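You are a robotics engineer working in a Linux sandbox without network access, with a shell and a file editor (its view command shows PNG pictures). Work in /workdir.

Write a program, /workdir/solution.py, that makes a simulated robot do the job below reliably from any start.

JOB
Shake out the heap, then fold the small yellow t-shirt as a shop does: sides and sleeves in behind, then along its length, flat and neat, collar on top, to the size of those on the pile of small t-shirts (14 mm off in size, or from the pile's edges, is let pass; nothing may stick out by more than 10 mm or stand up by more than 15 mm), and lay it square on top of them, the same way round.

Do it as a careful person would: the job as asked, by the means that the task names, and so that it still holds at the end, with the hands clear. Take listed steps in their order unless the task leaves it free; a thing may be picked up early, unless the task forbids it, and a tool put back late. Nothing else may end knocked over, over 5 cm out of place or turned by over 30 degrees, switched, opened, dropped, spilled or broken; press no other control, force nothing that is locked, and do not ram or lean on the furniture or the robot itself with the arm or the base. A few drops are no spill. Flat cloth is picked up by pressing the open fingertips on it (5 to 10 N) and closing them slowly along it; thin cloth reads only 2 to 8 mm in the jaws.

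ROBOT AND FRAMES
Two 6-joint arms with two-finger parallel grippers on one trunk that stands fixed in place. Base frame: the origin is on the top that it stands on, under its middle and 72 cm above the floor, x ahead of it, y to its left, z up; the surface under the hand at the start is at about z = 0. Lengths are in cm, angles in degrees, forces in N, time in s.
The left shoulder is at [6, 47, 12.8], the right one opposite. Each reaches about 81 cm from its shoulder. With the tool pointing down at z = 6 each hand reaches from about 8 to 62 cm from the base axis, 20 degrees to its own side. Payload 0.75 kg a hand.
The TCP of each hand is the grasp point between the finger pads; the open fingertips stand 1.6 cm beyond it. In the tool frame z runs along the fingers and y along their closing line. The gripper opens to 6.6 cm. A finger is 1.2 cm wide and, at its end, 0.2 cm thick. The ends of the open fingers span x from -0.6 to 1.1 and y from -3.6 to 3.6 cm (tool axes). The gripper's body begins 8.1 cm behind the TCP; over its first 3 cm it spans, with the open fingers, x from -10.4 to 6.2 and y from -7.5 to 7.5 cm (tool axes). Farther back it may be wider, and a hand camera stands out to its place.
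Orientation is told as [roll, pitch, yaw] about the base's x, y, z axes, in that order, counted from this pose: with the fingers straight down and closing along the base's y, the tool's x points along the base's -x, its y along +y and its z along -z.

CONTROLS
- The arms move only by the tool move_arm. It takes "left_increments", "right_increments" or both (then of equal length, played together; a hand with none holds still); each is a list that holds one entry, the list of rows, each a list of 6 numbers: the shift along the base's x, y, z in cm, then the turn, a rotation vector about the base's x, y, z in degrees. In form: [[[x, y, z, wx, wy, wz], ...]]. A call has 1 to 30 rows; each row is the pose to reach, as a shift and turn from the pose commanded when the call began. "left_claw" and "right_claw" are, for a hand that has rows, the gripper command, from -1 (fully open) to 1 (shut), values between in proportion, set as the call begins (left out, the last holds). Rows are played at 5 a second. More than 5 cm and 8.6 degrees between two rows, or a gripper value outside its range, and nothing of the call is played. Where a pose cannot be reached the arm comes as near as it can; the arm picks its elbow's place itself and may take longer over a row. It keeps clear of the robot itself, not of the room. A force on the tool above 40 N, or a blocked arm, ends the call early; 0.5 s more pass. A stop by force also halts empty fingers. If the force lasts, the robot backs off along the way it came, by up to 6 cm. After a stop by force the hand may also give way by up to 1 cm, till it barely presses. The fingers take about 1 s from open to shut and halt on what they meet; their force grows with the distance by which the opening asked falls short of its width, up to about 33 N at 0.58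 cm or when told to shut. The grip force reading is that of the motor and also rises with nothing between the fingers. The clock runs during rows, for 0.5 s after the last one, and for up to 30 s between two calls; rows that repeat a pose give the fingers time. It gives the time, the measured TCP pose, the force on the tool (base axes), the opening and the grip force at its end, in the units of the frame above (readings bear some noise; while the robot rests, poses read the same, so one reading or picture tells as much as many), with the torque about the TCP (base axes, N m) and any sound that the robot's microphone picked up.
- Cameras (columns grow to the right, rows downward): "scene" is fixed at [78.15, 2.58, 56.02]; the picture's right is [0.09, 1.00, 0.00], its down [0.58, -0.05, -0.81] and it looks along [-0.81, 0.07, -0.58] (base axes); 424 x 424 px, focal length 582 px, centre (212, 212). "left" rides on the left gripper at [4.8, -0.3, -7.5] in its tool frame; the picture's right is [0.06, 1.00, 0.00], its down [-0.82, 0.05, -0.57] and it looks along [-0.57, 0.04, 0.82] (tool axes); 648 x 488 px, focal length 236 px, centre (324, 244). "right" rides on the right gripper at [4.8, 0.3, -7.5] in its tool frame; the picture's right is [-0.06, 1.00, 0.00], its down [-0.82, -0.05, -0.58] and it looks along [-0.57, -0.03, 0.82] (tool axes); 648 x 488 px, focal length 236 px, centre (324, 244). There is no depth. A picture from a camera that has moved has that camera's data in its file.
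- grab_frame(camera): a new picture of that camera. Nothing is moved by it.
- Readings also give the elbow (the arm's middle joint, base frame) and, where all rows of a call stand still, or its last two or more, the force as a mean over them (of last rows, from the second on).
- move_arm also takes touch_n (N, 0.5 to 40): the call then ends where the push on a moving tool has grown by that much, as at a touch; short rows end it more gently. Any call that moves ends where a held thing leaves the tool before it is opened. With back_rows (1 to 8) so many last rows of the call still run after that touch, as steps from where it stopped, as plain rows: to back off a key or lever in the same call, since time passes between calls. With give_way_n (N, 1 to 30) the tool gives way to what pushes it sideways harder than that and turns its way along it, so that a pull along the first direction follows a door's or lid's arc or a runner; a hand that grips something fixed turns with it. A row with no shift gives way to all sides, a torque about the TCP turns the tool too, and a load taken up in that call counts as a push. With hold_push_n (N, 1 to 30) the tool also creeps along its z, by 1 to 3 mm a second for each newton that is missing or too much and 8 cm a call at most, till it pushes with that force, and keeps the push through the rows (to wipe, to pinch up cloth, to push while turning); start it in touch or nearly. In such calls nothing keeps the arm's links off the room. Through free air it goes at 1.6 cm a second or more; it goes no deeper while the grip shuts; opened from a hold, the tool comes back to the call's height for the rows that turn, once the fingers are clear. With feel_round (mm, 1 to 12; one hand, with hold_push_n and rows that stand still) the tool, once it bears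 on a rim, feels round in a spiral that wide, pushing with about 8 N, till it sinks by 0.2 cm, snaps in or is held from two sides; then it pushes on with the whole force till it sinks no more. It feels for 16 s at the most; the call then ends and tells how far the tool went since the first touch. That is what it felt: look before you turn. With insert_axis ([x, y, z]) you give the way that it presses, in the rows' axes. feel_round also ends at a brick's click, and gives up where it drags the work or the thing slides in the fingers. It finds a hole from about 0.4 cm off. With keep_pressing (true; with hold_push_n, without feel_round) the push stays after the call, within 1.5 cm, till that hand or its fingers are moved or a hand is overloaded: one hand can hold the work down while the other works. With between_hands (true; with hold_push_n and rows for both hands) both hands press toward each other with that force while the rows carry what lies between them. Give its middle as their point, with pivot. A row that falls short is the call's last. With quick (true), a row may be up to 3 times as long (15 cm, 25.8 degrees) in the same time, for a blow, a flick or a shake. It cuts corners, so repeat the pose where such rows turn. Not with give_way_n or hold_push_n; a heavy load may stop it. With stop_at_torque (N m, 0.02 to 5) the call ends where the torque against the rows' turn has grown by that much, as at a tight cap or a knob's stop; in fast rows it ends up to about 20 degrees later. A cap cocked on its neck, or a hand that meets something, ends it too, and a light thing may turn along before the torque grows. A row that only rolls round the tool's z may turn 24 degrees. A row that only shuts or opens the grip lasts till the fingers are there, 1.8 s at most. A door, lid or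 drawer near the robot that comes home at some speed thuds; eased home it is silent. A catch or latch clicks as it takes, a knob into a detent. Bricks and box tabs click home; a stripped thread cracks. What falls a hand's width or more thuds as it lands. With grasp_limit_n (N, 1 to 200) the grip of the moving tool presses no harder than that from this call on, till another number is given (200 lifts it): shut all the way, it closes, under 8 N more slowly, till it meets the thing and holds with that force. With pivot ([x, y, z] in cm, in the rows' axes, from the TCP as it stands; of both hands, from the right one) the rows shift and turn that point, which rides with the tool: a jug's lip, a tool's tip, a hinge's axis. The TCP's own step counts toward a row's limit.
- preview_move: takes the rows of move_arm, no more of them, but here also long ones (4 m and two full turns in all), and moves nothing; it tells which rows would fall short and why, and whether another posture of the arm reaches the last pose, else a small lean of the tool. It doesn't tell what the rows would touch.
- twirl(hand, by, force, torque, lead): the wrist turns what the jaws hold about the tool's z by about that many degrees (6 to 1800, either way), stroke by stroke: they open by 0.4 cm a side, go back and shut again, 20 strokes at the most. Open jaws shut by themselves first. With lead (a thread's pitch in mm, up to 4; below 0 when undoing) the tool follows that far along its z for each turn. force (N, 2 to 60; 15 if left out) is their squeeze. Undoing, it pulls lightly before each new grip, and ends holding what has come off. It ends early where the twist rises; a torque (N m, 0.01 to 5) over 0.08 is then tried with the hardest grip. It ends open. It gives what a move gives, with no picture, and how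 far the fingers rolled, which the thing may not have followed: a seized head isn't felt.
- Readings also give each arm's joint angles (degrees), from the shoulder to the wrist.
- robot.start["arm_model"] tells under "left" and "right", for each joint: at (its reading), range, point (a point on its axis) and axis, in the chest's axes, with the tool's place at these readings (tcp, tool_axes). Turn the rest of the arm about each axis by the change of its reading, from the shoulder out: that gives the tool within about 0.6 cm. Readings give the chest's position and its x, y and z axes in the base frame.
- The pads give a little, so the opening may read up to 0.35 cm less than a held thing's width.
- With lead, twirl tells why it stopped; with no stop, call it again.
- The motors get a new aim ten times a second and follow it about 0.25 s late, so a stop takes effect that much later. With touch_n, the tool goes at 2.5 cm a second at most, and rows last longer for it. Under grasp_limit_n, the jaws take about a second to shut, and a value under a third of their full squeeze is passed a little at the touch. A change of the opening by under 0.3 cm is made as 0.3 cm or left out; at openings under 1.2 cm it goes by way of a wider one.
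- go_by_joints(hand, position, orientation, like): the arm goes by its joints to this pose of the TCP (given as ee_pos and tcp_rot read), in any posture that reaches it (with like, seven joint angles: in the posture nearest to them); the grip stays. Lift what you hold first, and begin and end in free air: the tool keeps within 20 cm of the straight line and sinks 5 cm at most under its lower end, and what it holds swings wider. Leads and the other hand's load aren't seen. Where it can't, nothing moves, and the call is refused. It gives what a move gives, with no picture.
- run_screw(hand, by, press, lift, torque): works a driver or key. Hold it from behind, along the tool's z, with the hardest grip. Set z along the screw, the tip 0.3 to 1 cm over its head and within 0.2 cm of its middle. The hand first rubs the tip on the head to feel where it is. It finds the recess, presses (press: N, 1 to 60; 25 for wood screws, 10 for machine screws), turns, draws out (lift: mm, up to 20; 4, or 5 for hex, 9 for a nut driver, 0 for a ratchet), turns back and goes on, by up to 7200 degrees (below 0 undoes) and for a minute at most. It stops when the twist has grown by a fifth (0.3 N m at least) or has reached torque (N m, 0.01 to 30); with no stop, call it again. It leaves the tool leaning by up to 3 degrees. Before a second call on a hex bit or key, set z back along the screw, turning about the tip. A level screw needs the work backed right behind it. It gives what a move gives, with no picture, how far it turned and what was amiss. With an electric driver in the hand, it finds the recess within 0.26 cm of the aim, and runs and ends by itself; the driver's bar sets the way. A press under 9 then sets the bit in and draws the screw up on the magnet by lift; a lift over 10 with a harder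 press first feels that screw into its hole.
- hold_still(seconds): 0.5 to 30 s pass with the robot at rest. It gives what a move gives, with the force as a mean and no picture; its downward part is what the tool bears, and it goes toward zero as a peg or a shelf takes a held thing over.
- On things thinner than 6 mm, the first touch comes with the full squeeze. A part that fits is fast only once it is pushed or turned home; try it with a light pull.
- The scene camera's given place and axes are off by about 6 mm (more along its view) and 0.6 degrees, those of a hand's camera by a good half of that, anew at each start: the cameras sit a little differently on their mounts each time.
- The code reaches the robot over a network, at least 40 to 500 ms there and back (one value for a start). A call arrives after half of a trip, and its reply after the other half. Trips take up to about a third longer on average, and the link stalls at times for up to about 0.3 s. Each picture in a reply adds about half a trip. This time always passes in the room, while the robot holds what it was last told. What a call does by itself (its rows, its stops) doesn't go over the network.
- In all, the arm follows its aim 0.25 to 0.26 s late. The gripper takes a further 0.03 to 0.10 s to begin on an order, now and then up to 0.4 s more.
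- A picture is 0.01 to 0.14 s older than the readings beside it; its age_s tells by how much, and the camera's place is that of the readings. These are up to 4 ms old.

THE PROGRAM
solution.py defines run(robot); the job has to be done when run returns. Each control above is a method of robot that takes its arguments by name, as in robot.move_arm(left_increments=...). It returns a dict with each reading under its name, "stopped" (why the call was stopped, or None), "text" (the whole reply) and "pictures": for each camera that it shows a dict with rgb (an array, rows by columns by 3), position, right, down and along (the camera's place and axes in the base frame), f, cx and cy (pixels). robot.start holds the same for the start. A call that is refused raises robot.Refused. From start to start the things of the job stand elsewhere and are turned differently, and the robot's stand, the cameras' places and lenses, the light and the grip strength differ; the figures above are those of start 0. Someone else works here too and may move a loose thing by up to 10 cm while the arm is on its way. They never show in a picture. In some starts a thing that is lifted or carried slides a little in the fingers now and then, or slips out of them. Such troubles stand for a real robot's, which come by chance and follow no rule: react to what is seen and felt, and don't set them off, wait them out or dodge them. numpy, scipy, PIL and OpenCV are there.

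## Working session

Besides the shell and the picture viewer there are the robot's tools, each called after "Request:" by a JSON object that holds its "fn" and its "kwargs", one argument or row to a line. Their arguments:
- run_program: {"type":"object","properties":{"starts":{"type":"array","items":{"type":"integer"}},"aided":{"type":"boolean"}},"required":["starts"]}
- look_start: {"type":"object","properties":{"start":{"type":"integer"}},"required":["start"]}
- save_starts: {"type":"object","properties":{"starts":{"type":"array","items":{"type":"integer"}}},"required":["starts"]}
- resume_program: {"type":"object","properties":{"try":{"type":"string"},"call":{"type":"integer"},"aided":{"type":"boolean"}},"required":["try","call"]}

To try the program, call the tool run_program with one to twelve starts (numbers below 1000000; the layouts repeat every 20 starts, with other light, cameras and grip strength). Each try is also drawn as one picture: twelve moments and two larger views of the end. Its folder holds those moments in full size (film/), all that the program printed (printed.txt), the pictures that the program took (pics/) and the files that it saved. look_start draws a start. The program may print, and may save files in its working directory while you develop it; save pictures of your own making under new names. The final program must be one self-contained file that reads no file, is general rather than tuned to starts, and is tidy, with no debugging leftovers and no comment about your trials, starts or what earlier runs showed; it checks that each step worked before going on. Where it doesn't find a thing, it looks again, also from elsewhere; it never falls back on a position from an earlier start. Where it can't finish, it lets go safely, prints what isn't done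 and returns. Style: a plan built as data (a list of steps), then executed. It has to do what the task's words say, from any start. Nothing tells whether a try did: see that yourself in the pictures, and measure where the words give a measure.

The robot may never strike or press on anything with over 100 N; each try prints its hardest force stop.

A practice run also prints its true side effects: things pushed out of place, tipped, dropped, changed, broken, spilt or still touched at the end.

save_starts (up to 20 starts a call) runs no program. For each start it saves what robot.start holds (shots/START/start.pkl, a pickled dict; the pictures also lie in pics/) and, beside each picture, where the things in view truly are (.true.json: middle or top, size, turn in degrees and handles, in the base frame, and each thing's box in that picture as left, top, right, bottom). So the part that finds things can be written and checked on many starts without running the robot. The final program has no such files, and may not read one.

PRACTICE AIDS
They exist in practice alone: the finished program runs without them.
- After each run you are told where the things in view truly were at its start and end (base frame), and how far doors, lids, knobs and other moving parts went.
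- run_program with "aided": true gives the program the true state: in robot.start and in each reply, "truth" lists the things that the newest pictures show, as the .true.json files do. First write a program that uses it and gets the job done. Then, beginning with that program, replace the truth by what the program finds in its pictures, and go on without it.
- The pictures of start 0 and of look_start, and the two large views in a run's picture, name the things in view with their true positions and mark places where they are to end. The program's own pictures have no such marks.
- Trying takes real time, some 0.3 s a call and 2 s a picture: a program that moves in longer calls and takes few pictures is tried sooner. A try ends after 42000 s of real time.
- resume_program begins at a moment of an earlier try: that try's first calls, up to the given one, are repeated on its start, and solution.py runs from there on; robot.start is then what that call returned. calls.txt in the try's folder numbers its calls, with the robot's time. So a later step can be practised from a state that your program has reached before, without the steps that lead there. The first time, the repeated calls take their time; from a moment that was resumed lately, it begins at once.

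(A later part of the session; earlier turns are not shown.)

```bash
cd /workdir/dev; wc -l s007.py s010.py s011.py ex.py lib.py; cat s010.py; cat s011.py; grep -h '>>' ../runs/009_*/trace.txt | cut -c1-150 | head -40
```

```text
  150 s007.py
  150 s010.py
  114 s011.py
   75 ex.py
   79 lib.py
  568 total
import sys; sys.path.insert(0,'/workdir/dev')
from ex import *
def run(robot):
    R=Rec(robot); A=Hands(R); n=start_number()%20
    k=[0,3,4,6,15,1,12,17,2,5,9,10].index(n)
    mode='SSSHSSSSHSSS'[k]; U=False; j=[0,1,6,0,2,7,8,3,1,4,9,5][k]
    where=['mid','top','end','mid'][j%4]; tilt=[30,0,30][j%3]; whem=[7.3,6.6][j//2%2]-1.0*(mode=='H'); mover=['pin','press','pin','mid','pin'][k%5]; lead=[24,24,0,18,0][k%5]
    R.say('variant',mode,where,tilt,whem,mover,lead)
    T=lambda i:at(R.shirt['own_corners'][i]); now=lambda:A.state['t']
    C=Cloth(calibrate(A))
    def true_pile():
        p=R.things['folded white t-shirt']; return Box(at(p['centre']),p['yaw']+90,16.3,17.8)
    p=true_pile(); yl=max(p.frame.point((a,d))[1] for a in(-8,8) for d in(-9,9)); y0=float(np.clip(yl+22,1,8)); y1=float(np.clip(yl+19.5,2,6))
    def goal(g):
        one_left=norm(g['left'].point-T(1))<norm(g['left'].point-T(0))
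        return (np.array([30,y0,0]),184) if one_left else (np.array([30,y1,0]),27)
    def end_at(i,r=2.5):
        E=[e for e in C.loose_ends() if norm(e.point-T(i))<r]; return min(E,key=lambda e:norm(e.point-T(i))) if E else None
    def sleeve_end(F,s):
        pl=F.place(C.patch.outline); i=np.argmax(s*pl[:,0]-0.7*np.maximum(pl[:,1]-15,0)); return pl[i]*[s,1]
    done=[]; M=None
    while now()<125:
        try:
            if done: C=A.survey()
            M=best_match(C.patch); F=M.frame; e=[end_at(i,3) for i in range(4)]
            right=abs(wrap(F.up-azimuth(at(R.shirt['neck'])-(T(0)+T(1))/2)))<25 and M.filled>0.55
            down=F.place(T(1))[0]>F.place(T(0))[0]
            neck=min(M.near(NECK,s,4) for s in (1,-1)); out=[sleeve_end(F,s)[0] for s in (1,-1)]; hem=min(M.near(HEM_CORNER,s,5) for s in (1,-1))
            R.say('state',round(M.filled,2),right,down,round(neck,2),round(hem,2),np.round(out,1),[x is not None for x in e])
            if right and down!=U and M.filled>0.8 and neck>0.35 and hem>0.4 and (U or min(out)>14): break
            if right and neck>0.5 and hem<0.3 and done[-1]!='shoulders' and done[-2:]!=['shoulders','fail']:
                done.append('shoulders'); G=[Grip(F.point((9.5,end_of(C,F,-1,s*9.5,.5)+1.2),s),F.up,90,3.2) for s in(1,-1)]
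                fling(A,C,G,18,33,lambda g:(np.array([30,y0,0]),0 if k%2 else 180),y0,1)
            elif e[0] and e[1] and done and done[-2:]!=['hem','fail']:
                done.append('hem'); fling(A,C,[corner_grip(x,play=45) for x in e[:2]],23.5,33,goal,y0,0)
            else:
                if not done:
                    E=[x for x in C.loose_ends() if 4<norm(x.point-T(3))<9 and norm(x.point-T(0))<norm(T(3)-T(0))-3 and x.worth>0.3]
                    e[3]=end_at(3,3.5)
                    if E and not e[3]: e[3]=E[0]
                pairs=[(i,j) for i,j in ((2,3),(1,2),(0,3),(0,2),(1,3)) if e[i] and e[j] and (not done or done[-1]!=(i,j))]
                ends=[e[i] for i in pairs[0]] if pairs else max(itertools.combinations(C.loose_ends(),2),key=lambda p:p[0].worth*p[1].worth*norm(p[0].point-p[1].point)*np.random.uniform(.5,1))
                done.append(pairs[0] if pairs else 'any')
                fling(A,C,[corner_grip(x,1.3,45) for x in ends],None,28,lambda g:(np.array([31,y0-1,0]),180) if k%2 else (np.array([33,min(y0,5),0]),0),y0,1,False)
            R.say('did',done[-1])
        except Setback as s:
            R.say('setback',done[-1:],s); A.let_go(); done.append('fail')
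            if done.count('fail')>4: return
    else:
        A.survey(); return
    def fold_over(s,kinds,off):
        a,d=sleeve_end(F,s); flat=M.near(CUFF_TOP,s,4)>0.5
        if flat and where!='top': d+={'mid':3.0,'end':4.6}[where]; a=edge_at(C,F,s,d,.4)
        elif not flat: d-=0.8
        dh=end_of(C,F,1,s*10.5)-1.8; ah=edge_at(C,F,s,dh)
        G=[];to={}
        for kind,a,d,w,z in (('s',a,d,8.0+off[0],1.6),('h',ah,dh,whem+off[1],2.0)):
            if kind in kinds:
                g=Grip(F.point((a-.8,d),s),F.up+90,90,3.0); G.append(g); to[id(g)]=(a-.8,2*w+1.25-(a-2.3)+(1.0 if kind=='h' else .7),d,z)
        R.say('plan',s,flat,np.round(list(to.values()),1).tolist())
        def route(g):
            st=[{} for _ in range(4)]
            for h in g:
                a0,a1,d,z1=to[id(g[h])]; H=.42*(a0-a1)+1.3
                for q,(u,z,t) in zip(st,((.13,.6,0),(.5,1,.3),(.83,.65,.8),(1,0,1))):
                    q[h]=wish(at(F.point((a0+u*(a1-a0),d),s),z*H+(1-z)*z1*u),0,t*tilt,F.up+90*s)
            return st
        g=A.take(C,G,route); A.carry(route(g),step=2.5)
        for h in g: A.look(h)
        A.let_go(2.0,-s*4*F.axes[0]+.3*UP)
    def tuck_under(s,kinds,off):
        w=(8.2+off[0],7.4+off[1])
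        G=[Grip(F.point((w[0],end_of(C,F,-1,s*w[0],.5)+2.0),s),F.up+90,30+30*fails,3.0),Grip(F.point((w[1],end_of(C,F,1,s*w[1])-1.0),s),F.up+90,15+30*fails,3.0)]
        def route(g):
            st=[{} for _ in range(5)]
            for h in g:
                a,d=F.place(g[h].point)*[s,1]; d+=.4*np.sign(d-17)
                for q,(u,z,t) in zip(st,((1.5,5,0),(10,14.5,.3),(11,12,.5),(3,3.5,1),(-.5,1.4,1))): q[h]=wish(at(F.point((a-1.2-u,d),s),z),0,t*30,F.up-90*s)
            return st
        g=A.take(C,G,route); W=route(g); A.carry(W[:2],step=4); A.look('scene')
        for h in g: A.look(h)
        A.carry(W[2:],step=3)
        for h in g: A.look(h)
        A.let_go(2.0,s*1*F.axes[0]+.5*UP)
    lim=[-30,30]; off=(0,0); todo=[(s,c) for s in(1,-1) for c in {'H':'hs','F':'sh'}.get(mode,['sh'])]; fails=0
    while todo and fails<3:
        s,kinds=todo.pop(0)
        try: (tuck_under if U else fold_over)(s,kinds,off); R.say('folded',s,kinds); lim[s>0]=8*s
        except Setback as x:
            R.say('setback',s,kinds,x); fails+=1
            if 'cannot' in str(x) and not U: todo=[(s,c) for c in kinds]+todo; continue
            if not A.yaws or A.aim[next(iter(A.yaws))].tip[2]<1: todo.insert(0,(s,kinds))
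            A.let_go()
        C=A.survey(.8); F=Match(C.patch,F,np.c_[np.clip(PATTERN[:,0],*lim),PATTERN[:,1]]).frame
        R.say('edges',[[round(edge_at(C,F,t,d),1) for d in (5,12,17,25,32)] for t in (1,-1)],R.shirt['top_z'])
        if s==1: off=np.clip([8-edge_at(C,F,1,10,4),whem-edge_at(C,F,1,31)],-.8,.8)
    for attempt in range(3):
      try:
        top=end_of(C,F,-1,0,6); bottom=end_of(C,F,1,0,4); R.say('strip',top,bottom)
        if U:
            d=(top+bottom)/2-.3; G=[Grip(F.point((edge_at(C,F,s,d)-1.5,d),s),F.up,15,4.0) for s in (1,-1)]
            path=[(d,6),(d-2,19),(d-15,19),(d-13,14),(d-2,4.5),(d+2.5,2)]; up=F.up
        else:
            G=[Grip(F.point((edge_at(C,F,s,top+4.5)-1.7,top+[2.8,3.6][j%2]),s),F.up,15+30*attempt,3.6) for s in (1,-1)]; up=F.up+180
            d0=F.place(G[0].point)[1]; d1=bottom-.7-(d0+1.8-top)-1.6; r=(d1-d0)/2
            path=[(d0+u*2*r,z) for u,z in ((.1,.4*r),(.3,.77*r),(.53,.94*r),(.75,.78*r),(.91,.5*r),(1,3.3))]
        def route(g): return [{h:wish(at(F.point((F.place(g[h].point)[0],d)),z),0,tilt*(1-attempt/2)*max(i-2,0)/3,F.up) for h in g} for i,(d,z) in enumerate(path)]
        g=A.take(C,G,route); W=route(g); A.carry(W[:3],step=4 if U else 3); A.look('scene'); A.carry(W[3:],step=3)
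        for h in g: A.look(h)
        A.let_go(2.6,(1 if U else 4)*F.axes[1]+1.2*UP); R.say('folded length'); break
      except Setback as s:
        R.say('setback length',s); A.let_go(); C=A.survey(.8)
        if end_of(C,F,1,0,9)-end_of(C,F,-1,0,9)<30: return
    def measure(c,up,z):
        nonlocal C
        V=look_round(A,at(c,z),up=up); C=Cloth(V,z); B=fit_box(C.patch,up); p=true_pile()
        R.say('box',np.round(B.centre,1),round(wrap(B.up)),round(B.width,1),round(B.length,1),'out',round(B.beyond(C.patch.outline).max(),1),'top',R.shirt['top_z'],'rel',np.round(p.frame.place(B.centre),1),round(wrap(B.up-p.up)))
        return B
    def true_up(): return azimuth(at(R.shirt['neck'])-at(R.shirt['centre']))
    C=A.survey(2.0); B=measure(C.patch.centre,up,2.0)
    def slide(B,c,up,floor):
        spin=wrap(up-B.up); N=int(max(abs(spin)/30,norm(c-B.centre)/8))+1; z=floor+1.0
        route=lambda g:[{'right':wish(at(B.centre+(c-B.centre)*u,z),spin*u)} for u in np.linspace(0,1,N+1)[1:]]
        g,A.yaws,poses=choose_holds([Grip(B.centre,B.up,90,6.6)],route,('right',)); q=poses['right']
        A.go(*way(A.aim,{'right':above(q).shifted(floor*UP)}),step=10,rest=1,gaps={'right':6.6}); A.take_stock('right')
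        A.go({'right':q.shifted(z*UP)},step=3); A.look('right'); A.go(*route_poses(A.aim,A.yaws,route(g)),step=3); A.look('right'); A.let_go(6.6)
    try:
        pile=true_pile()
        if mover=='press':
            c=B.centre+np.array([38-B.centre[0],min(0,pile.centre[1]+30-B.centre[1]),0]); slide(B,c,pile.up+20,0); R.say('did slide'); B=measure(c,true_up(),2.0)
        spot=lambda b:np.array([0,b.length/2-1.2]) if mover=='mid' else np.array([1.6-b.width/2,b.length/2-1.6])
        pin0=B.frame.point(spot(B)); pin1=pile.frame.point(spot(B)); phi0=azimuth(B.centre-pin0); phi1=azimuth(pile.centre-pin1)
        r=norm(pin0-B.centre)-2; pin1=pin1+2*heading(phi1)
        def route(g):
            W=[{'right':wish(at(p,float(np.interp(pile.beyond(p),[3,9],[5.8,1.6]))),(f-phi0)*follow,20,f)} for p,f in path]
            return W+[{'right':wish(at(path[-1][0],5.0),(path[-1][1]-phi0)*follow,30,phi1)}]
        G=[Grip(pin0,phi0,45 if mover!='mid' else 15,4.5)]
        for le,follow in ((lead,1),(lead/3,1),(0,1),(0,.5),(0,0)):
            path,ld=tow_path(pin0,phi0,pin1,phi1,r+42/r,le,pile); R.say('tow',ld,follow,len(path),round(phi0),round(phi1))
            try: choose_holds(G,route,('right',)); break
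            except Setback: pass
        g=A.take(C,G,route,('right',),flat=False); W=route(g); N=len(W)
        cuts=[0]+[c for c in (N-11,N-7,N-4) if c>0]+[N]
        for a,b in zip(cuts,cuts[1:]): A.carry(W[a:b],step=3); A.look('left'); A.look('right')
        A.let_go(3.0,-2.5*heading(phi1)+1.5*UP); R.say('did tow')
        B=measure(pile.centre,true_up(),6.0); pile=true_pile()
        if norm(B.centre-pile.centre)<6:
            slide(B,pile.centre,pile.up,4.0); R.say('did adjust'); B=measure(pile.centre,true_up(),6.0)
    except Setback as s: R.say('setback transfer',s); A.let_go()
    A.park()
import sys; sys.path.insert(0,'/workdir/dev')
from ex import *
def run(robot):
    R=Rec(robot); A=Hands(R); n=start_number()%20
    k=[2,5,8,9,10,11,17,18,0,1,4,13].index(n)
    hemgrip=['ridge','edge','wide','diag'][k%4]; tilt=[30,30,10][k%3]; brush=[2.5,1.0][k//2%2]; high=k//4!=1; mid=['ridge','ridge','edge'][(k+k//3)%3]
    R.say('variant',hemgrip,tilt,brush,high,mid)
    T=lambda i:at(R.shirt['own_corners'][i]); real=lambda:(time.time()-R.t0)/60
    C=Cloth(calibrate(A))
    def true_pile():
        p=R.things['folded white t-shirt']; return Box(at(p['centre']),wrap(p['yaw']+90),16.3,17.8)
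    def piles(w): R.say('piles',w,[(R.things[f'folded {c} t-shirt']['centre'],R.things[f'folded {c} t-shirt']['yaw']) for c in('white','pink')])
    p=true_pile(); yl=max(p.frame.point((a,d))[1] for a in(-8,8) for d in(-9,9)); y0=float(np.clip(yl+21,3,7))
    def goal(g):
        if norm(g['left'].point-T(0))<norm(g['left'].point-T(1)): return np.array([14.,3.,0]),192,102
        if azimuth(T(0)-T(1))<-25 and azimuth(T(0)-T(1))>-155: return np.array([27.,0,0]),-90,0
    def end_at(i,r=2.5):
        E=[e for e in C.loose_ends() if norm(e.point-T(i))<r]; return min(E,key=lambda e:norm(e.point-T(i))) if E else None
    def sleeve_end(F,s):
        pl=F.place(C.patch.outline); i=np.argmax(s*pl[:,0]-0.7*np.maximum(pl[:,1]-15,0)); return pl[i]*[s,1]
    done=[]; M=None
    while A.state['t']<125 and real()<75:
        try:
            if done: C=A.survey()
            M=best_match(C.patch); F=M.frame; e=[end_at(i,3) for i in range(4)]
            right=abs(wrap(F.up-azimuth(at(R.shirt['neck'])-(T(0)+T(1))/2)))<25 and M.filled>0.55
            down=F.place(T(1))[0]>F.place(T(0))[0]
            neck=min(M.near(NECK,s,4) for s in (1,-1)); out=[sleeve_end(F,s)[0] for s in (1,-1)]; hem=min(M.near(HEM_CORNER,s,5) for s in (1,-1))
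            R.say('state',round(M.filled,2),right,down,round(neck,2),round(hem,2),np.round(out,1),[x is not None for x in e],round(F.up))
            if right and not down and M.filled>0.8 and neck>0.25 and hem>0.25 and abs(wrap(F.up-12))<20: break
            if e[0] and e[1] and done and done[-2:]!=['hem','fail']:
                done.append('hem'); fling(A,C,[corner_grip(x,play=45) for x in e[:2]],23.5,33,goal,0,tilt=30*(k%2 or k>7),brush=1.5*(k%2))
            else:
                if not done:
                    E=[x for x in C.loose_ends() if 4<norm(x.point-T(3))<9 and norm(x.point-T(0))<norm(T(3)-T(0))-3 and x.worth>0.3]
                    e[3]=end_at(3,3.5)
                    if E and not e[3]: e[3]=E[0]
                pairs=[(i,j) for i,j in ((2,3),(1,2),(0,3),(0,2),(1,3)) if e[i] and e[j] and (not done or done[-1]!=(i,j))]
                ends=[e[i] for i in pairs[0]] if pairs else max(itertools.combinations(C.loose_ends(),2),key=lambda p:p[0].worth*p[1].worth*norm(p[0].point-p[1].point)*np.random.uniform(.5,1))
                done.append(pairs[0] if pairs else 'any')
                fling(A,C,[corner_grip(x,1.3,45) for x in ends],None,28,lambda g:(np.array([46.5,min(y0,5),0]),0,90),1,False)
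            R.say('did',done[-1])
        except Setback as s:
            R.say('setback',done[-1:],s); A.let_go(); done.append('fail')
            if done.count('fail')>3: return
    else:
        A.survey(); return
    def tuck_under(s,w,G1,fails):
        """G1: frame in which the fold line is put down"""
        de=end_of(C,F,1,s*w); ds=end_of(C,F,-1,s*w,.5)+1.6
        line,inset,gap={'ridge':(90,.9,3.0),'wide':(90,.7,4.2),'edge':(0,.7,3.2),'diag':(45*s,.9,3.4)}[hemgrip]
        G=[Grip(F.point((w,ds),s),F.up+90,15+30*fails,3.0),Grip(F.point((w,de-inset),s),F.up+line,15+30*fails,gap)]
        H=float(np.clip(sleeve_end(F,s)[0]-w+.5,7.5,11.5)) if high else 7.0
        def route(g):
            st=[{} for _ in range(6)]
            for h in g:
                a,d=F.place(g[h].point)*[s,1]; e=np.sign(d-17)
                for q,(u,z,t,p,f) in zip(st,((-2,3,0,.5,0),(-H,H,.4,.9,0),(-6.8,5.8,.8,.9,0),(-4.5,3.4,1,.9,.15),(-1,1.3,1,.5,1),(-1+brush,1.9,1,.5,1))):
                    q[h]=wish(at((1-f)*F.point((a+u,d+e*p),s)+f*G1.point((a+u,d+e*p),s),z),f*wrap(G1.up-F.up),t*tilt,F.up-90*s)
            return st
        R.say('tuck',s,round(H,1),np.round([g.point[:2] for g in G],1).tolist())
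        g=A.take(C,G,route); W=route(g); hh=next(h for h in g if g[h] is G[1])
        A.carry(W[:2]+W[1:3],step=3.5); A.look('scene'); A.look(hh); off(A,'tuck mid')
        for h in g:
            dz=(A.pose(h).tip-A.aim[h].tip)[2]; A.command[h]=A.command[h].shifted(dz*UP); A.aim[h]=A.aim[h].shifted(dz*UP)
        A.carry(W[3:5],step=2.5); off(A,'tuck end'); A.look('scene'); A.let_go(W[5],2.2)
    lim=[-30,30]; todo=[-1,1]; fails=0
    while todo and fails<3 and real()<100:
        s=todo.pop(0); w=6.7 if s<0 else 7.2
        G1=Frame(np.array([13.3,-.8,0])+34.5*heading(12),12.) if s<0 else Frame(F.origin+1.5*F.axes[0],F.up)
        try: tuck_under(s,w,G1,fails); R.say('folded',s); lim[s>0]=w*s; F=G1 if s<0 else Frame(F.origin+1.0*F.axes[0],F.up)
        except Setback as x:
            R.say('setback',s,x); fails+=1
            if not A.yaws or A.aim[next(iter(A.yaws))].tip[2]<1: todo.insert(0,s)
            A.let_go()
        C=A.survey(.7); F=Match(C.patch,F,np.c_[np.clip(PATTERN[:,0],*lim),PATTERN[:,1]]).frame
        R.say('edges',np.round(F.origin,1),round(F.up),[[round(float(edge_at(C,F,t,d)),1) for d in (5,12,17,25,32)] for t in (1,-1)],R.shirt['top_z'])
    look_round(A,F.point((0,17)),((50,-90),)); A.park()
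    home=true_pile(); piles('home'); moved=False
    try:
        for _ in range(2):
            if handy(true_pile())>0: do_push(A,pushes_near(true_pile(),C.patch.outline)); moved=True; C=A.survey(.7); piles('near')
    except Setback as x: R.say('setback push',x); A.park()
    look_round(A,at(true_pile().centre,4),((8,90),(35,-90),(35,180)),true_pile().up); C=A.survey(.7)
    def measure(z):
        p=true_pile(); V=look_round(A,at(p.centre,z),((8,90),(45,0),(45,120),(45,240)),up=p.up); C=Cloth(V,z); p=true_pile(); A.park()
        if C.patch.area<50: return
        B=fit_box(C.patch,p.up)
        R.say('box',np.round(B.centre,1),round(wrap(B.up)),round(B.width,1),round(B.length,1),'out',round(p.beyond(C.patch.outline).max(),1),'top',R.shirt['top_z'],'rel',np.round(p.frame.place(B.centre),1),round(wrap(B.up-p.up)))
    for attempt in range(2):
      if real()>110: break
      try:
        top=end_of(C,F,-1,0,6); bottom=end_of(C,F,1,0,4); dm=(top+bottom)/2+.5; R.say('strip',top,bottom)
        E={s:edge_at(C,F,s,dm) for s in(1,-1)}; inset=(1.4 if mid=='ridge' else .9)+.5*attempt; ac=(E[1]-E[-1])/2
        G=[Grip(F.point((E[s]-inset,dm),s),F.up+90*(mid=='edge'),15+30*attempt,[4.2,3.2][k%2] if mid=='ridge' else 3.8) for s in (1,-1)]
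        p=true_pile(); z0=4.
        if handy(p)>2: p=Box(F.point((ac,dm)),F.up,16.3,17.8); z0=0.
        L=dm-top-1.2; t2=[30,15][k//3%2]
        def route(g):
            st=[{} for _ in range(8)]; spin=wrap(p.up-F.up)
            for h in g:
                a=F.place(g[h].point)[0]; b=a-ac+(.3 if mid=='ridge' else -.4)*np.sign(a-ac)
                st[0][h]=wish(at(F.point((b+ac,dm)),6)); st[1][h]=wish(at(F.point((b+ac,dm)),z0+L+2))
                for q,(d,z,t) in zip(st[2:],((-8.5,L+2,0),(-8.3,L-.5,0),(-3,L-5,.2),(3,4.5,.7),(7.4,1.7,1),(7.4+brush,2.4,1))): q[h]=wish(at(p.frame.point((b,d)),z0+z),spin,t*t2,p.up)
            return st
        g=A.take(C,G,route); W=route(g); A.carry(W[:4],step=3.5); A.look('scene'); A.look('right'); stock(A,'lift')
        A.carry(W[4:7],step=3); off(A,'lay'); A.look('right'); A.let_go(W[7],2.8); R.say('folded length'); C=A.survey(6.0); piles('laid'); measure(z0+2); break
      except Setback as s:
        R.say('setback length',s); A.let_go(); C=A.survey(.8)
        if end_of(C,F,1,0,9)-end_of(C,F,-1,0,9)<30: break
    if moved and real()<135:
        try: do_push(A,[plan_push(true_pile(),home)]); R.say('did push'); A.survey(6.); piles('back'); measure(6.)
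        except Setback as x: R.say('setback push',x)
    A.park()
  >> variant S mid 30 7.3 pin 24
  >> cal {'left': 796, 'right': 633} {'left': [1.218, 0.186, -0.468, -1.906, 0.012, -5.303, -0.031, 0.016, 0.02, 0.136, -0.353, -0.327], 'right': [2.0
  >> state 0.26 False True 0.0 0.0 [20.   2.6] [True, False, True, True]
  >> aim left [44.8 15.7  0. ] [0. 0. 0.] 0.1
  >> aim right [27.4  4.2  0. ] [0.3 0.2 0. ] 0.1
  >> stretch 24.4 24.1 0.3
  >> stretch 27.9 27.8 0.08
  >> stretch 31.4 31.2 0.13
  >> stretch 34.9 34.5 0.32
  >> stretch 36 36.0 0.03
  >> did (2, 3)
  >> state 0.57 True False 0.0 0.79 [18.3 20. ] [False, True, True, True]
  >> aim right [34.4 18.6  0. ] [1.5 1.2 0. ] 0.45
  >> aim left [16.6 24.5  0. ] [ 0.  -0.6  0. ] 0.16
  >> setback [(1, 2)] the cloth is not in the fingers
  >> state 0.65 True False 0.0 0.82 [20.2 19.5] [False, True, True, True]
  >> aim left [16.6 24.   0. ] [ 0.1 -0.8  0. ] 0.14
  >> aim right [ 22.7 -12.3   0. ] [0.1 0.2 0. ] 0.09
  >> did (2, 3)
  >> state 0.61 True False 0.0 0.45 [19.9 19. ] [False, True, True, True]
  >> aim left [38.1 18.7  0. ] [-0.2 -0.2  0. ] 0.12
  >> aim right [16.2 23.7  0. ] [0.  0.1 0. ] 0.76
  >> stretch 26.0 24.4 1.54
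  >> stretch 29.5 26.4 3.06
  >> did (1, 2)
  >> state 0.63 True False 0.0 0.19 [ 7.6 18.8] [True, True, True, False]
  >> setback ['hem'] the hands cannot get at the cloth there
  >> state 0.63 True False 0.0 0.2 [ 7.6 18.9] [True, True, True, False]
  >> setback ['hem'] the hands cannot get at the cloth there
  >> state 0.63 True False 0.0 0.2 [ 7.6 18.9] [True, True, True, False]
  >> setback ['hem'] the hands cannot get at the cloth there
  >> state 0.63 True False 0.0 0.2 [ 7.6 19. ] [False, True, True, False]
  >> aim left [14.6 19.1  0. ] [ 0.5 -0.2  0. ] 0.05
  >> aim right [14.1 -5.7  0. ] [0.1 0.3 0. ] 0.07
  >> stretch 28.3 27.4 0.94
  >> stretch 31.8 30.1 1.75
  >> did (1, 2)
  >> variant F end 30 6.6 pin 24
  >> cal {'left': 764, 'right': 756} {'left': [-0.622, 0.109, -0.482, 1.938, 1.163, -4.686, 0.021, 0.21, -0.291, 0.357, -0.018, -0.083], 'right': [0.0
  >> state 0.25 False False 0.1 0.0 [19.7  1.9] [True, False, True, True]
```

```bash
cd /workdir; cat src/d_cloth.py
```

```text
# ---------------------------------------------------------------- the shirt as seen from above

# The shirt's pattern: how far each place is from the middle line, and how far down from the collar.
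NAPE, NECK, SEAM, CUFF_TOP, CUFF_END = (0, 1.2), (4.4, 0), (11.2, 3.3), (20.0, 10.2), (16.2, 16.0)
ARMPIT, HEM_CORNER, HEM_MIDDLE = (12.4, 14.8), (12.7, 34.2), (0, 34.6)
HALF_PATTERN = np.array([NAPE, NECK, SEAM, CUFF_TOP, CUFF_END, ARMPIT, HEM_CORNER, HEM_MIDDLE], float)
PATTERN = np.r_[HALF_PATTERN, HALF_PATTERN[-2:0:-1] * [-1, 1]]
PACE = 0.5


class Frame(NamedTuple):
    """Where a shirt lies: the point between the collar's two tips, and the azimuth from hem to collar."""
    origin: np.ndarray
    up: float

    @property
    def axes(self):
        return np.array([heading(self.up + 90), -heading(self.up)])

    def point(self, place, side=1):
        return self.origin + np.multiply(place, [side, 1]) @ self.axes

    def place(self, points):
        return (points - self.origin) @ self.axes.T


LEVEL = Frame(np.zeros(3), 0.0)


def paced(loop, smoothing):
    """Evenly spaced points along a closed line, running anticlockwise, and the outward normal at each."""
    loop = loop if cv2.contourArea(np.float32(loop[:, :2]), True) > 0 else loop[::-1]
    loop = np.r_[loop, loop[:1]]
    run = np.r_[0, np.cumsum(norm(np.diff(loop, axis=0)))]
    points = np.stack([np.interp(np.arange(0, run[-1], PACE), run, column) for column in loop.T], 1)
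    ahead = gaussian_filter1d(points, smoothing, axis=0, order=1, mode="wrap")
    return points, np.cross(ahead, UP) / np.maximum(norm(ahead), 1e-6)[:, None]


class Patch:
    """A region of the map with its outline."""

    def __init__(self, mask, seen):
        self.mask = binary_fill_holes(largest(blur(mask, 0.8) > 0.5))
        self.seen = seen & ~grown(mask & ~grown(self.mask, 2), 2)
        self.area = self.mask.sum() * CELL ** 2
        self.depth = CELL * (distance_transform_edt(self.mask) - distance_transform_edt(~self.mask) + 0.5 - self.mask)
        self.outline = self.normals = np.zeros((0, 3))
        if self.area > 4:
            cells = max(cv2.findContours(np.uint8(self.mask), cv2.RETR_EXTERNAL, cv2.CHAIN_APPROX_NONE)[0], key=len)
            loop = gaussian_filter1d(MAP[cells[:, 0, 1], cells[:, 0, 0]], 0.8, axis=0, mode="wrap")
            self.outline, self.normals = paced(loop, 1.2)
            self.outline += self.normals * CELL / 2
            self.centre = MAP[self.mask].mean(0)
        self.in_sight = on_map(shrunk(seen, 3), self.outline) > 0.5

    def corners(self):
        """The outline's convex corners, each with its inward direction and how sharp it is."""
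        def bend(reach):
            back, ahead = (np.roll(self.outline, by, 0) - self.outline for by in (reach, -reach))
            return wrap(azimuth(ahead.T) - azimuth(-back.T)), back + ahead

        (fine, _), (coarse, inward) = bend(2), bend(5)
        sharpness = np.minimum(fine + 15, coarse) / 90
        peaks = (fine + coarse == maximum_filter1d(fine + coarse, 9, mode="wrap")) & (sharpness > 0.4)
        peaks &= minimum_filter1d(self.in_sight, 5, mode="wrap")
        return [Corner(self.outline[i], unit(inward[i]), min(sharpness[i], 1.0)) for i in np.flatnonzero(peaks)]


class Corner(NamedTuple):
    point: np.ndarray
    inward: np.ndarray
    worth: float


def on_map(values, points):
    cells = (np.asarray(points)[..., :2] - MAP_ORIGIN) / CELL
    return map_coordinates(np.float32(values), cells.reshape(-1, 2).T, order=1, mode="nearest").reshape(cells.shape[:-1])


def seen_from(view, pixels, z, region=True):
    seen = view.sample(view.open_pixels(), MAP + z * UP) > 0.99
    return Patch(region & seen & (view.sample(pixels, MAP + z * UP) > 0.5), seen)


def common(patches):
    """What some view shows and no view rules out."""
    shown = np.any([patch.mask for patch in patches], 0)
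    ruled_out = np.any([patch.seen & (patch.depth < -CELL) for patch in patches], 0)
    return Patch(shown & ~ruled_out, np.any([patch.seen for patch in patches], 0))


class Cloth:
    """The yellow shirt on the table, from several views."""

    def __init__(self, views, z=0.3, region=True):
        self.views, self.z = views, z
        self.sights = [seen_from(view, view.yellow, z, region) for view in views]
        self.patch = common(self.sights)

    def loose_ends(self):
        """Corners to take hold of. Those that lie flat show at one spot from all sides, and are worth more."""
        found = [(view, corner) for view, sight in zip(self.views, self.sights) if sight.area > 4
                 for corner in sight.corners() if on_map(self.patch.depth, corner.point) > -0.8]
        ends = [corner._replace(worth=0.3 * corner.worth) for corner in self.patch.corners()]
        for view, corner in found:
            alike = [(v, c) for v, c in found if norm(c.point - corner.point) < 0.7 and c.inward @ corner.inward > 0.7]
            slants = [(v.place - corner.point) / v.place[2] for v, _ in alike]
            flat = min(max(norm(a - b) for a in slants for b in slants) / 0.6, 1)
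            point, inward, worth = (np.mean(values, 0) for values in zip(*(c for _, c in alike)))
            ends.append(Corner(point, unit(inward), worth * (0.5 + 0.5 * flat)))
        kept = []
        for end in sorted(ends, key=lambda end: -end.worth):
            if all(norm(end.point - other.point) > 2.5 for other in kept):
                kept.append(end)
        return kept

    def hem_likeness(self, a, b):
        """How much two corners look like the hem's: square, as far apart as it is long, and a straight edge between."""
        along, apart = unit(b.point - a.point), norm(b.point - a.point)
        crooked = abs(on_map(self.patch.depth, np.linspace(a.point, b.point, 16))).mean()
        askew = max(abs(a.inward @ along - 0.8), abs(b.inward @ along + 0.8))
        return np.exp(-((apart - 24.8) / 3.5) ** 2 - (crooked / 0.7) ** 2 - (askew / 0.4) ** 2) * min(a.worth, b.worth, 0.5) * 2


class Match:
    """A pattern laid over a patch so that as much of their outlines as can be runs together."""

    def __init__(self, patch, frame, pattern=PATTERN):
        self.patch, self.frame = patch, frame
        own_edge, own_normals = paced(LEVEL.point(pattern), 1.2)
        self.places = LEVEL.place(own_edge)
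        outline, normals = patch.outline[patch.in_sight], patch.normals[patch.in_sight]
        tree = cKDTree(np.c_[outline, 2 * normals])
        for reach in (2.5, 2.0, 1.5, 1.5, 1.0, 1.0, 1.0, 1.0):
            rot = turn(self.frame.up * UP)
            edge = self.frame.origin + own_edge @ rot.T
            apart, nearest = tree.query(np.c_[edge, 2 * own_normals @ rot.T])
            self.support = np.exp(-0.5 * (apart / reach) ** 2)
            normal = normals[nearest]
            slopes = np.c_[normal[:, :2], np.cross(edge - self.frame.origin, normal)[:, 2]] * self.support[:, None]
            off = ((outline[nearest] - edge) * normal).sum(1) * self.support
            change = np.linalg.solve(slopes.T @ slopes + 0.1 * np.eye(3), slopes.T @ off)
            self.frame = Frame(self.frame.origin + at(change), self.frame.up + np.degrees(change[2]))
        cells = (self.frame.point(pattern)[:, :2] - MAP_ORIGIN) / CELL
        inside = cv2.fillPoly(np.zeros(patch.mask.shape, np.uint8), [np.int32(cells[:, ::-1].round())], 1) > 0
        self.filled = (inside & patch.mask).sum() / max(inside.sum(), 1)
        self.spilt = (patch.mask & ~grown(inside, 4)).sum() / patch.mask.sum()
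        self.score = self.support.mean() - 0.7 * self.spilt

    def near(self, place, side, radius):
        """How well the outline bears out the pattern round one of its places, from 0 to 1."""
        return self.support[norm(self.places - np.multiply(place, [side, 1])) < radius].mean()


def best_match(patch):
    """Tries the pattern in every direction, at the shift that most pieces of the outline vote for."""
    outline, normals = patch.outline[patch.in_sight], patch.normals[patch.in_sight]
    own_edge, own_normals = paced(LEVEL.point(PATTERN), 1.2)
    guesses = []
    for up in range(0, 360, 6):
        rot = turn(up * UP)
        ours, theirs = np.nonzero(normals @ (own_normals @ rot.T).T > 0.96)
        shifts = outline[ours] - (own_edge @ rot.T)[theirs] - patch.centre
        votes = blur(np.histogram2d(shifts[:, 0], shifts[:, 1], 80, [[-40, 40]] * 2)[0], 1.2)
        middles = np.indices(votes.shape).transpose(1, 2, 0) - 39.5 - 17 * heading(up)[:2]
        votes *= norm(middles) < 11
        best = np.unravel_index(votes.argmax(), votes.shape)
        guesses.append((votes[best], Frame(patch.centre + at(np.subtract(best, 39.5)), up)))
    peaks = maximum_filter1d([votes for votes, _ in guesses], 3, mode="wrap")
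    return max((Match(patch, frame) for (votes, frame), peak in zip(guesses, peaks) if votes == peak),
               key=lambda match: match.score)


class Box(NamedTuple):
    """A folded shirt: its middle, the azimuth of its collar, its width and its length."""
    centre: np.ndarray
    up: float
    width: float
    length: float

    @property
    def frame(self):
        return Frame(self.centre, self.up)

    def beyond(self, points):
        """How far points lie outside the nearest edge."""
        return (abs(self.frame.place(points)) - [self.width / 2, self.length / 2]).max(-1)


def fit_box(patch, up):
    def box(values):
        return Box(at(values), *values[2:])

    outline = patch.outline[patch.in_sight]
    facing = np.exp(4j * np.radians(azimuth(patch.normals[patch.in_sight].T) - up)).sum()
    up += np.degrees(np.angle(facing)) / 4
    guess = np.r_[patch.centre[:2], up, np.ptp(Frame(patch.centre, up).place(outline), axis=0) - 1]
    return box(least_squares(lambda values: box(values).beyond(outline), guess, loss="cauchy", f_scale=0.5).x)
```

```bash
cd /workdir; for d in runs/010_*; do echo == $d; grep '>>' $d/trace.txt | grep -E 'variant|edges|box|setback|folded|strip|did tow|did slide|did adj' | cut -c1-190; done
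```

```text
== runs/010_start0
  >> variant S mid 30 7.3 pin 24
  >> folded 1 sh
  >> edges [[np.float64(8.3), np.float64(7.6), np.float64(7.1), np.float64(4.8), np.float64(2.3)], [np.float64(14.6), np.float64(16.0), np.float64(12.8), np.float64(12.6), np.float64(12.4)]]
  >> setback -1 sh stopped in row 7 (left hand): the force on the tool passed its limit at 88 N (the readings are from after the stop); the commanded pose is now the measured one
  >> edges [[np.float64(8.6), np.float64(7.6), np.float64(6.8), np.float64(5.3), np.float64(4.5)], [np.float64(14.4), np.float64(15.9), np.float64(12.5), np.float64(12.9), np.float64(12.6)]]
  >> folded -1 sh
  >> edges [[np.float64(8.7), np.float64(8.3), np.float64(8.1), np.float64(7.9), np.float64(8.0)], [np.float64(9.6), np.float64(9.5), np.float64(8.4), np.float64(7.8), np.float64(7.1)]] 3.3
  >> strip 0.4052883125900509 34.560680086760684
  >> setback length stopped in row 6 (right hand): the force on the tool passed its limit at 162 N (the readings are from after the stop); the commanded pose is now the measured one
  >> strip -0.06289472998640679 35.118205731871136
  >> setback length the cloth is not in the fingers
  >> strip -0.8239772290105871 34.229778171479374
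  >> setback length the cloth is not in the fingers
  >> box [30.4  6.7  0. ] -179 16.6 32.1 out 1.5 top 3.2 rel [31.6 11.3] -157
  >> did tow
  >> box [ 30.3 -35.1   0. ] -59 19.4 0.9 out 5.1 top 5.8 rel [16.2  5.4] -40
== runs/010_start1
  >> variant S mid 0 6.6 pin 24
  >> folded 1 sh
  >> edges [[np.float64(8.6), np.float64(8.1), np.float64(7.4), np.float64(6.2), np.float64(3.6)], [np.float64(14.6), np.float64(15.6), np.float64(12.9), np.float64(12.8), np.float64(12.3)]]
  >> folded -1 sh
  >> edges [[np.float64(8.0), np.float64(8.2), np.float64(8.1), np.float64(7.5), np.float64(5.8)], [np.float64(7.7), np.float64(8.2), np.float64(8.2), np.float64(8.1), np.float64(7.3)]] 3.2
  >> strip -0.09510581916677499 35.887140690209336
  >> folded length
  >> box [36.5  5.1  0. ] 31 17.0 16.2 out 3.6 top 5.3 rel [47.7  5.3] 48
  >> setback transfer stopped in row 8 (right hand): the force on the tool passed its limit at 51 N (the readings are from after the stop); the commanded pose is now the measured one
== runs/010_start10
  >> variant S top 30 7.3 press 24
  >> folded 1 sh
  >> edges [[np.float64(8.6), np.float64(8.2), np.float64(7.5), np.float64(5.7), np.float64(3.4)], [np.float64(15.0), np.float64(13.8), np.float64(12.4), np.float64(12.6), np.float64(12.5)]]
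  >> setback -1 sh stopped in row 8 (left hand): the force on the tool passed its limit at 68 N (the readings are from after the stop); the commanded pose is now the measured one
  >> edges [[np.float64(8.8), np.float64(7.8), np.float64(6.9), np.float64(6.0), np.float64(5.2)], [np.float64(15.9), np.float64(14.7), np.float64(12.4), np.float64(12.6), np.float64(12.6)]]
  >> folded -1 sh
  >> edges [[np.float64(10.6), np.float64(9.2), np.float64(8.0), np.float64(8.1), np.float64(7.4)], [np.float64(8.4), np.float64(8.2), np.float64(8.0), np.float64(7.9), np.float64(8.3)]] 3.1
  >> strip 0.3773964044518781 34.514642960238525
  >> setback length stopped in row 6 (right hand): the force on the tool passed its limit at 103 N (the readings are from after the stop); the commanded pose is now the measured one
  >> strip -0.334324020216242 34.51686347520248
  >> folded length
  >> box [19.9 -0.5  0. ] -176 19.6 17.2 out 1.0 top 3.7 rel [35.6 -6.4] 147
  >> did slide
  >> box [32.4 -0.8  0. ] 30 18.8 23.2 out 2.7 top 5.1 rel [ 27.8 -16.2] -7
  >> did tow
  >> box [ 36.9 -33.7   0. ] 40 14.2 17.4 out 2.5 top 7.2 rel [-0.5 -1.4] 7
  >> did adjust
  >> box [ 36.9 -33.7   0. ] 40 14.4 17.4 out 2.6 top 7.1 rel [-0.4 -1.3] 7
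== runs/010_start12
  >> variant S mid 30 7.3 press 24
  >> setback 1 sh the cloth is not in the fingers
  >> edges [[np.float64(9.6), np.float64(9.7), np.float64(9.7), np.float64(8.8), np.float64(8.2)], [np.float64(14.6), np.float64(15.8), np.float64(12.8), np.float64(12.8), np.float64(12.5)]]
  >> folded -1 sh
  >> edges [[np.float64(9.0), np.float64(10.3), np.float64(11.1), np.float64(12.6), np.float64(13.2)], [np.float64(8.1), np.float64(7.0), np.float64(5.1), np.float64(2.8), np.float64(0.5)]] 
  >> strip 0.0683049401792368 34.19703795553272
  >> setback length stopped in row 7 (right hand): the force on the tool passed its limit at 88 N (the readings are from after the stop); the commanded pose is now the measured one
  >> strip -0.21138321372676103 36.00267046168221
  >> setback length the cloth is not in the fingers
  >> strip -0.30229378719058697 35.562232905773
  >> setback length the cloth is not in the fingers
  >> box [28.1  6.3  0. ] 171 16.0 30.3 out 0.9 top 2.8 rel [ 37.4 -11.8] 152
  >> did slide
  >> box [36.2 -0.3  0. ] -57 18.7 27.4 out 1.7 top 4.0 rel [ 28.5 -17.3] -76
  >> setback transfer the cloth is not in the fingers
== runs/010_start15
  >> variant S end 30 6.6 pin 0
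  >> setback ['hem'] stopped in row 3 (left hand): the held thing left the tool; the commanded pose is now the measured one
  >> folded 1 sh
  >> edges [[np.float64(8.8), np.float64(9.3), np.float64(8.0), np.float64(6.5), np.float64(2.3)], [np.float64(15.0), np.float64(15.1), np.float64(13.2), np.float64(12.7), np.float64(11.8)]]
  >> setback -1 sh stopped in row 8 (left hand): the force on the tool passed its limit at 55 N (the readings are from after the stop); the commanded pose is now the measured one
  >> edges [[np.float64(8.3), np.float64(9.0), np.float64(7.7), np.float64(6.5), np.float64(4.0)], [np.float64(14.6), np.float64(15.4), np.float64(12.8), np.float64(12.7), np.float64(12.4)]]
  >> folded -1 sh
  >> edges [[np.float64(8.3), np.float64(8.9), np.float64(8.1), np.float64(7.6), np.float64(5.4)], [np.float64(8.1), np.float64(8.0), np.float64(8.1), np.float64(8.0), np.float64(8.0)]] 3.4
  >> strip -0.23148164685946135 34.73616610882819
  >> setback length stopped in row 7 (right hand): the force on the tool passed its limit at 74 N (the readings are from after the stop); the commanded pose is now the measured one
  >> strip -0.18125870722901458 34.86376079265439
  >> folded length
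  >> box [20.   0.1  0. ] -165 18.8 16.3 out 1.1 top 4.4 rel [40.9  9.9] -164
  >> did tow
  >> box [ 28.8 -40.3   0. ] 13 19.7 15.6 out 1.4 top 7.0 rel [5.7 1.9] 31
  >> did adjust
  >> box [ 29.8 -41.2   0. ] -4 21.8 15.9 out 1.3 top 6.8 rel [5.2 0.7] 14
== runs/010_start17
  >> variant S mid 30 6.6 pin 0
  >> folded 1 sh
  >> edges [[np.float64(8.4), np.float64(7.7), np.float64(7.5), np.float64(6.5), np.float64(3.1)], [np.float64(12.6), np.float64(14.5), np.float64(12.0), np.float64(12.5), np.float64(12.7)]]
  >> folded -1 sh
  >> edges [[np.float64(7.7), np.float64(8.1), np.float64(8.5), np.float64(7.3), np.float64(4.5)], [np.float64(5.2), np.float64(8.8), np.float64(7.1), np.float64(8.1), np.float64(8.3)]] 4.0
  >> strip 0.08893137378264017 34.722012528938954
  >> setback length stopped in row 8 (left hand): the force on the tool passed its limit at 83 N (the readings are from after the stop); the commanded pose is now the measured one
  >> strip 0.12488302085581841 34.658327497339805
  >> setback length the cloth is not in the fingers
  >> strip -0.23064100160170703 34.26651527531872
  >> setback length the cloth is not in the fingers
  >> box [30.2  4.4  0. ] 22 15.5 29.0 out 2.9 top 3.6 rel [23.  20.4] 54
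  >> did tow
  >> box [ 32.  -26.3   0. ] -159 10.3 20.3 out 2.0 top 7.9 rel [15.5  7.1] -118
== runs/010_start2
  >> variant H top 0 6.3 mid 18
  >> folded 1 h
  >> edges [[np.float64(14.5), np.float64(20.2), np.float64(12.0), np.float64(9.4), np.float64(6.5)], [np.float64(14.1), np.float64(19.8), np.float64(12.3), np.float64(12.6), np.float64(13.4
  >> folded 1 s
  >> edges [[np.float64(7.7), np.float64(8.5), np.float64(9.1), np.float64(9.0), np.float64(7.8)], [np.float64(14.1), np.float64(19.4), np.float64(12.8), np.float64(12.9), np.float64(12.9)]]
  >> folded -1 h
  >> edges [[np.float64(7.8), np.float64(8.5), np.float64(8.7), np.float64(8.5), np.float64(7.8)], [np.float64(11.9), np.float64(20.2), np.float64(16.9), np.float64(9.0), np.float64(8.2)]] 2
  >> folded -1 s
  >> edges [[np.float64(8.3), np.float64(8.8), np.float64(9.2), np.float64(9.0), np.float64(8.2)], [np.float64(8.4), np.float64(8.4), np.float64(8.5), np.float64(8.6), np.float64(8.2)]] 3.4
  >> strip 0.13607889399175785 34.73441559922393
  >> folded length
  >> box [37.8  6.7  0. ] 23 21.1 16.6 out 0.7 top 4.2 rel [ 45.1 -16.3] 8
  >> setback transfer a place is out of reach
== runs/010_start3
  >> variant S top 0 7.3 press 24
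  >> folded 1 sh
  >> edges [[np.float64(8.2), np.float64(8.5), np.float64(8.3), np.float64(7.1), np.float64(0.7)], [np.float64(13.5), np.float64(20.9), np.float64(17.2), np.float64(13.2), np.float64(11.8)]]
  >> setback -1 sh stopped in row 8 (left hand): the force on the tool passed its limit at 101 N (the readings are from after the stop); the commanded pose is now the measured one
  >> edges [[np.float64(8.3), np.float64(8.4), np.float64(8.6), np.float64(7.6), np.float64(6.5)], [np.float64(14.4), np.float64(21.5), np.float64(17.5), np.float64(13.5), np.float64(12.0)]]
  >> folded -1 sh
  >> edges [[np.float64(10.3), np.float64(10.4), np.float64(9.8), np.float64(8.1), np.float64(6.2)], [np.float64(7.6), np.float64(8.2), np.float64(8.6), np.float64(8.3), np.float64(7.2)]] 3.
  >> strip -0.112516174390132 34.56623044953574
  >> setback length stopped in row 6 (right hand): the force on the tool passed its limit at 80 N (the readings are from after the stop); the commanded pose is now the measured one
  >> strip -0.4631688689553927 33.82332035825935
  >> folded length
  >> box [18.1 -0.9  0. ] -174 20.2 16.7 out 0.9 top 3.8 rel [29.8 13.6] -167
  >> did slide
  >> box [37.2  0.6  0. ] -17 16.4 22.4 out 1.6 top 4.1 rel [33.6 -5.1] -10
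  >> setback transfer the cloth is not in the fingers
== runs/010_start4
  >> variant S end 30 6.6 pin 0
  >> folded 1 sh
  >> edges [[np.float64(9.4), np.float64(9.0), np.float64(7.0), np.float64(4.5), np.float64(1.4)], [np.float64(15.1), np.float64(17.0), np.float64(13.9), np.float64(13.0), np.float64(12.0)]]
  >> setback -1 sh stopped in row 8 (left hand): the force on the tool passed its limit at 76 N (the readings are from after the stop); the commanded pose is now the measured one
  >> edges [[np.float64(9.9), np.float64(9.2), np.float64(7.2), np.float64(5.5), np.float64(3.7)], [np.float64(14.0), np.float64(16.1), np.float64(13.1), np.float64(12.7), np.float64(12.6)]]
  >> folded -1 sh
  >> edges [[np.float64(8.8), np.float64(8.8), np.float64(7.6), np.float64(6.1), np.float64(-1.5)], [np.float64(8.2), np.float64(8.1), np.float64(8.1), np.float64(8.1), np.float64(7.4)]] 4.2
  >> strip 0.0547746003977534 33.525274016065715
  >> setback length stopped in row 7 (right hand): the force on the tool passed its limit at 92 N (the readings are from after the stop); the commanded pose is now the measured one
  >> strip -0.22550162990823472 33.68279824106869
  >> setback length the cloth is not in the fingers
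  >> strip -1.256379961446876 32.84233353972043
  >> setback length the cloth is not in the fingers
  >> box [28.7  3.7  0. ] -162 16.3 29.9 out 2.3 top 3.4 rel [51.  -6.9] -168
  >> did tow
  >> box [ 22.3 -48.6   0. ] -141 14.0 21.9 out 1.6 top 6.1 rel [14.8  3.9] -148
== runs/010_start5
  >> variant S mid 0 7.3 pin 0
  >> folded 1 sh
  >> edges [[np.float64(8.7), np.float64(7.5), np.float64(6.5), np.float64(5.0), np.float64(5.0)], [np.float64(14.3), np.float64(14.6), np.float64(12.6), np.float64(12.7), np.float64(12.5)]]
  >> folded -1 sh
  >> edges [[np.float64(7.8), np.float64(7.9), np.float64(8.0), np.float64(7.7), np.float64(9.0)], [np.float64(6.4), np.float64(7.0), np.float64(5.5), np.float64(8.0), np.float64(9.7)]] 4.0
  >> strip -0.16721076650097288 34.77942077152171
  >> setback length the cloth is not in the fingers
  >> strip -0.5708545839589494 34.44201267520734
  >> setback length the cloth is not in the fingers
  >> strip -0.47461741899467474 34.268965618064115
  >> setback length the cloth is not in the fingers
  >> box [25.5 -2.1  0. ] 38 16.2 39.9 out 1.4 top 3.5 rel [ 24.7 -11.4] 6
  >> setback transfer the cloth is not in the fingers
== runs/010_start6
  >> variant H mid 30 6.3 mid 18
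  >> folded 1 h
  >> edges [[np.float64(14.3), np.float64(14.4), np.float64(11.4), np.float64(8.3), np.float64(5.9)], [np.float64(15.1), np.float64(19.4), np.float64(12.8), np.float64(12.9), np.float64(12.3
  >> setback 1 s the cloth is not in the fingers
  >> edges [[np.float64(13.4), np.float64(14.5), np.float64(11.4), np.float64(8.1), np.float64(6.0)], [np.float64(15.3), np.float64(19.3), np.float64(12.8), np.float64(12.8), np.float64(12.3
  >> folded 1 s
  >> edges [[np.float64(5.8), np.float64(8.1), np.float64(8.8), np.float64(8.0), np.float64(7.1)], [np.float64(15.7), np.float64(19.5), np.float64(13.2), np.float64(12.9), np.float64(12.0)]]
  >> folded -1 h
  >> edges [[np.float64(7.3), np.float64(9.2), np.float64(9.4), np.float64(8.7), np.float64(7.4)], [np.float64(12.9), np.float64(19.7), np.float64(15.9), np.float64(9.2), np.float64(8.2)]] 3
  >> setback -1 s the cloth is not in the fingers
  >> edges [[np.float64(7.6), np.float64(9.5), np.float64(9.9), np.float64(8.9), np.float64(7.4)], [np.float64(13.3), np.float64(20.0), np.float64(15.8), np.float64(9.3), np.float64(8.3)]] 3
  >> folded -1 s
  >> edges [[np.float64(8.1), np.float64(10.1), np.float64(10.3), np.float64(9.3), np.float64(7.5)], [np.float64(8.1), np.float64(9.2), np.float64(10.0), np.float64(9.4), np.float64(8.0)]] 5
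  >> strip 0.5793496686237319 34.281068085581616
  >> setback length stopped in row 7 (right hand): the force on the tool passed its limit at 154 N (the readings are from after the stop); the commanded pose is now the measured one
  >> strip -0.13153781406879908 34.71273929731268
  >> folded length
  >> box [19.6 -0.   0. ] 177 20.4 16.8 out 0.8 top 4.5 rel [32.4 -7.3] 146
  >> did tow
  >> box [ 31.6 -33.3   0. ] 25 8.1 14.7 out 1.4 top 7.2 rel [-11.8  -3.1] -14
== runs/010_start9
  >> variant S top 30 7.3 pin 24
  >> folded 1 sh
  >> edges [[np.float64(9.4), np.float64(8.7), np.float64(7.5), np.float64(5.1), np.float64(0.7)], [np.float64(14.7), np.float64(17.8), np.float64(13.1), np.float64(13.0), np.float64(12.2)]]
  >> setback -1 sh the hands cannot get at the cloth there
  >> setback -1 s stopped in row 8 (left hand): the force on the tool passed its limit at 113 N (the readings are from after the stop); the commanded pose is now the measured one
  >> edges [[np.float64(9.0), np.float64(8.2), np.float64(7.4), np.float64(5.3), np.float64(1.3)], [np.float64(14.5), np.float64(18.0), np.float64(13.3), np.float64(13.0), np.float64(12.2)]]
  >> folded -1 s
  >> edges [[np.float64(11.8), np.float64(11.2), np.float64(10.1), np.float64(8.6), np.float64(5.1)], [np.float64(8.1), np.float64(8.0), np.float64(8.1), np.float64(8.2), np.float64(8.3)]] 3
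  >> folded -1 h
  >> edges [[np.float64(11.4), np.float64(10.9), np.float64(9.7), np.float64(8.6), np.float64(6.2)], [np.float64(8.3), np.float64(9.7), np.float64(11.2), np.float64(13.3), np.float64(15.0)]]
  >> strip 0.38209300867414286 34.41315673185863
  >> folded length
  >> box [33.9 13.7  0. ] 11 23.3 15.4 out 1.5 top 3.8 rel [32.5 20.9] 48
  >> setback transfer the cloth is not in the fingers
```

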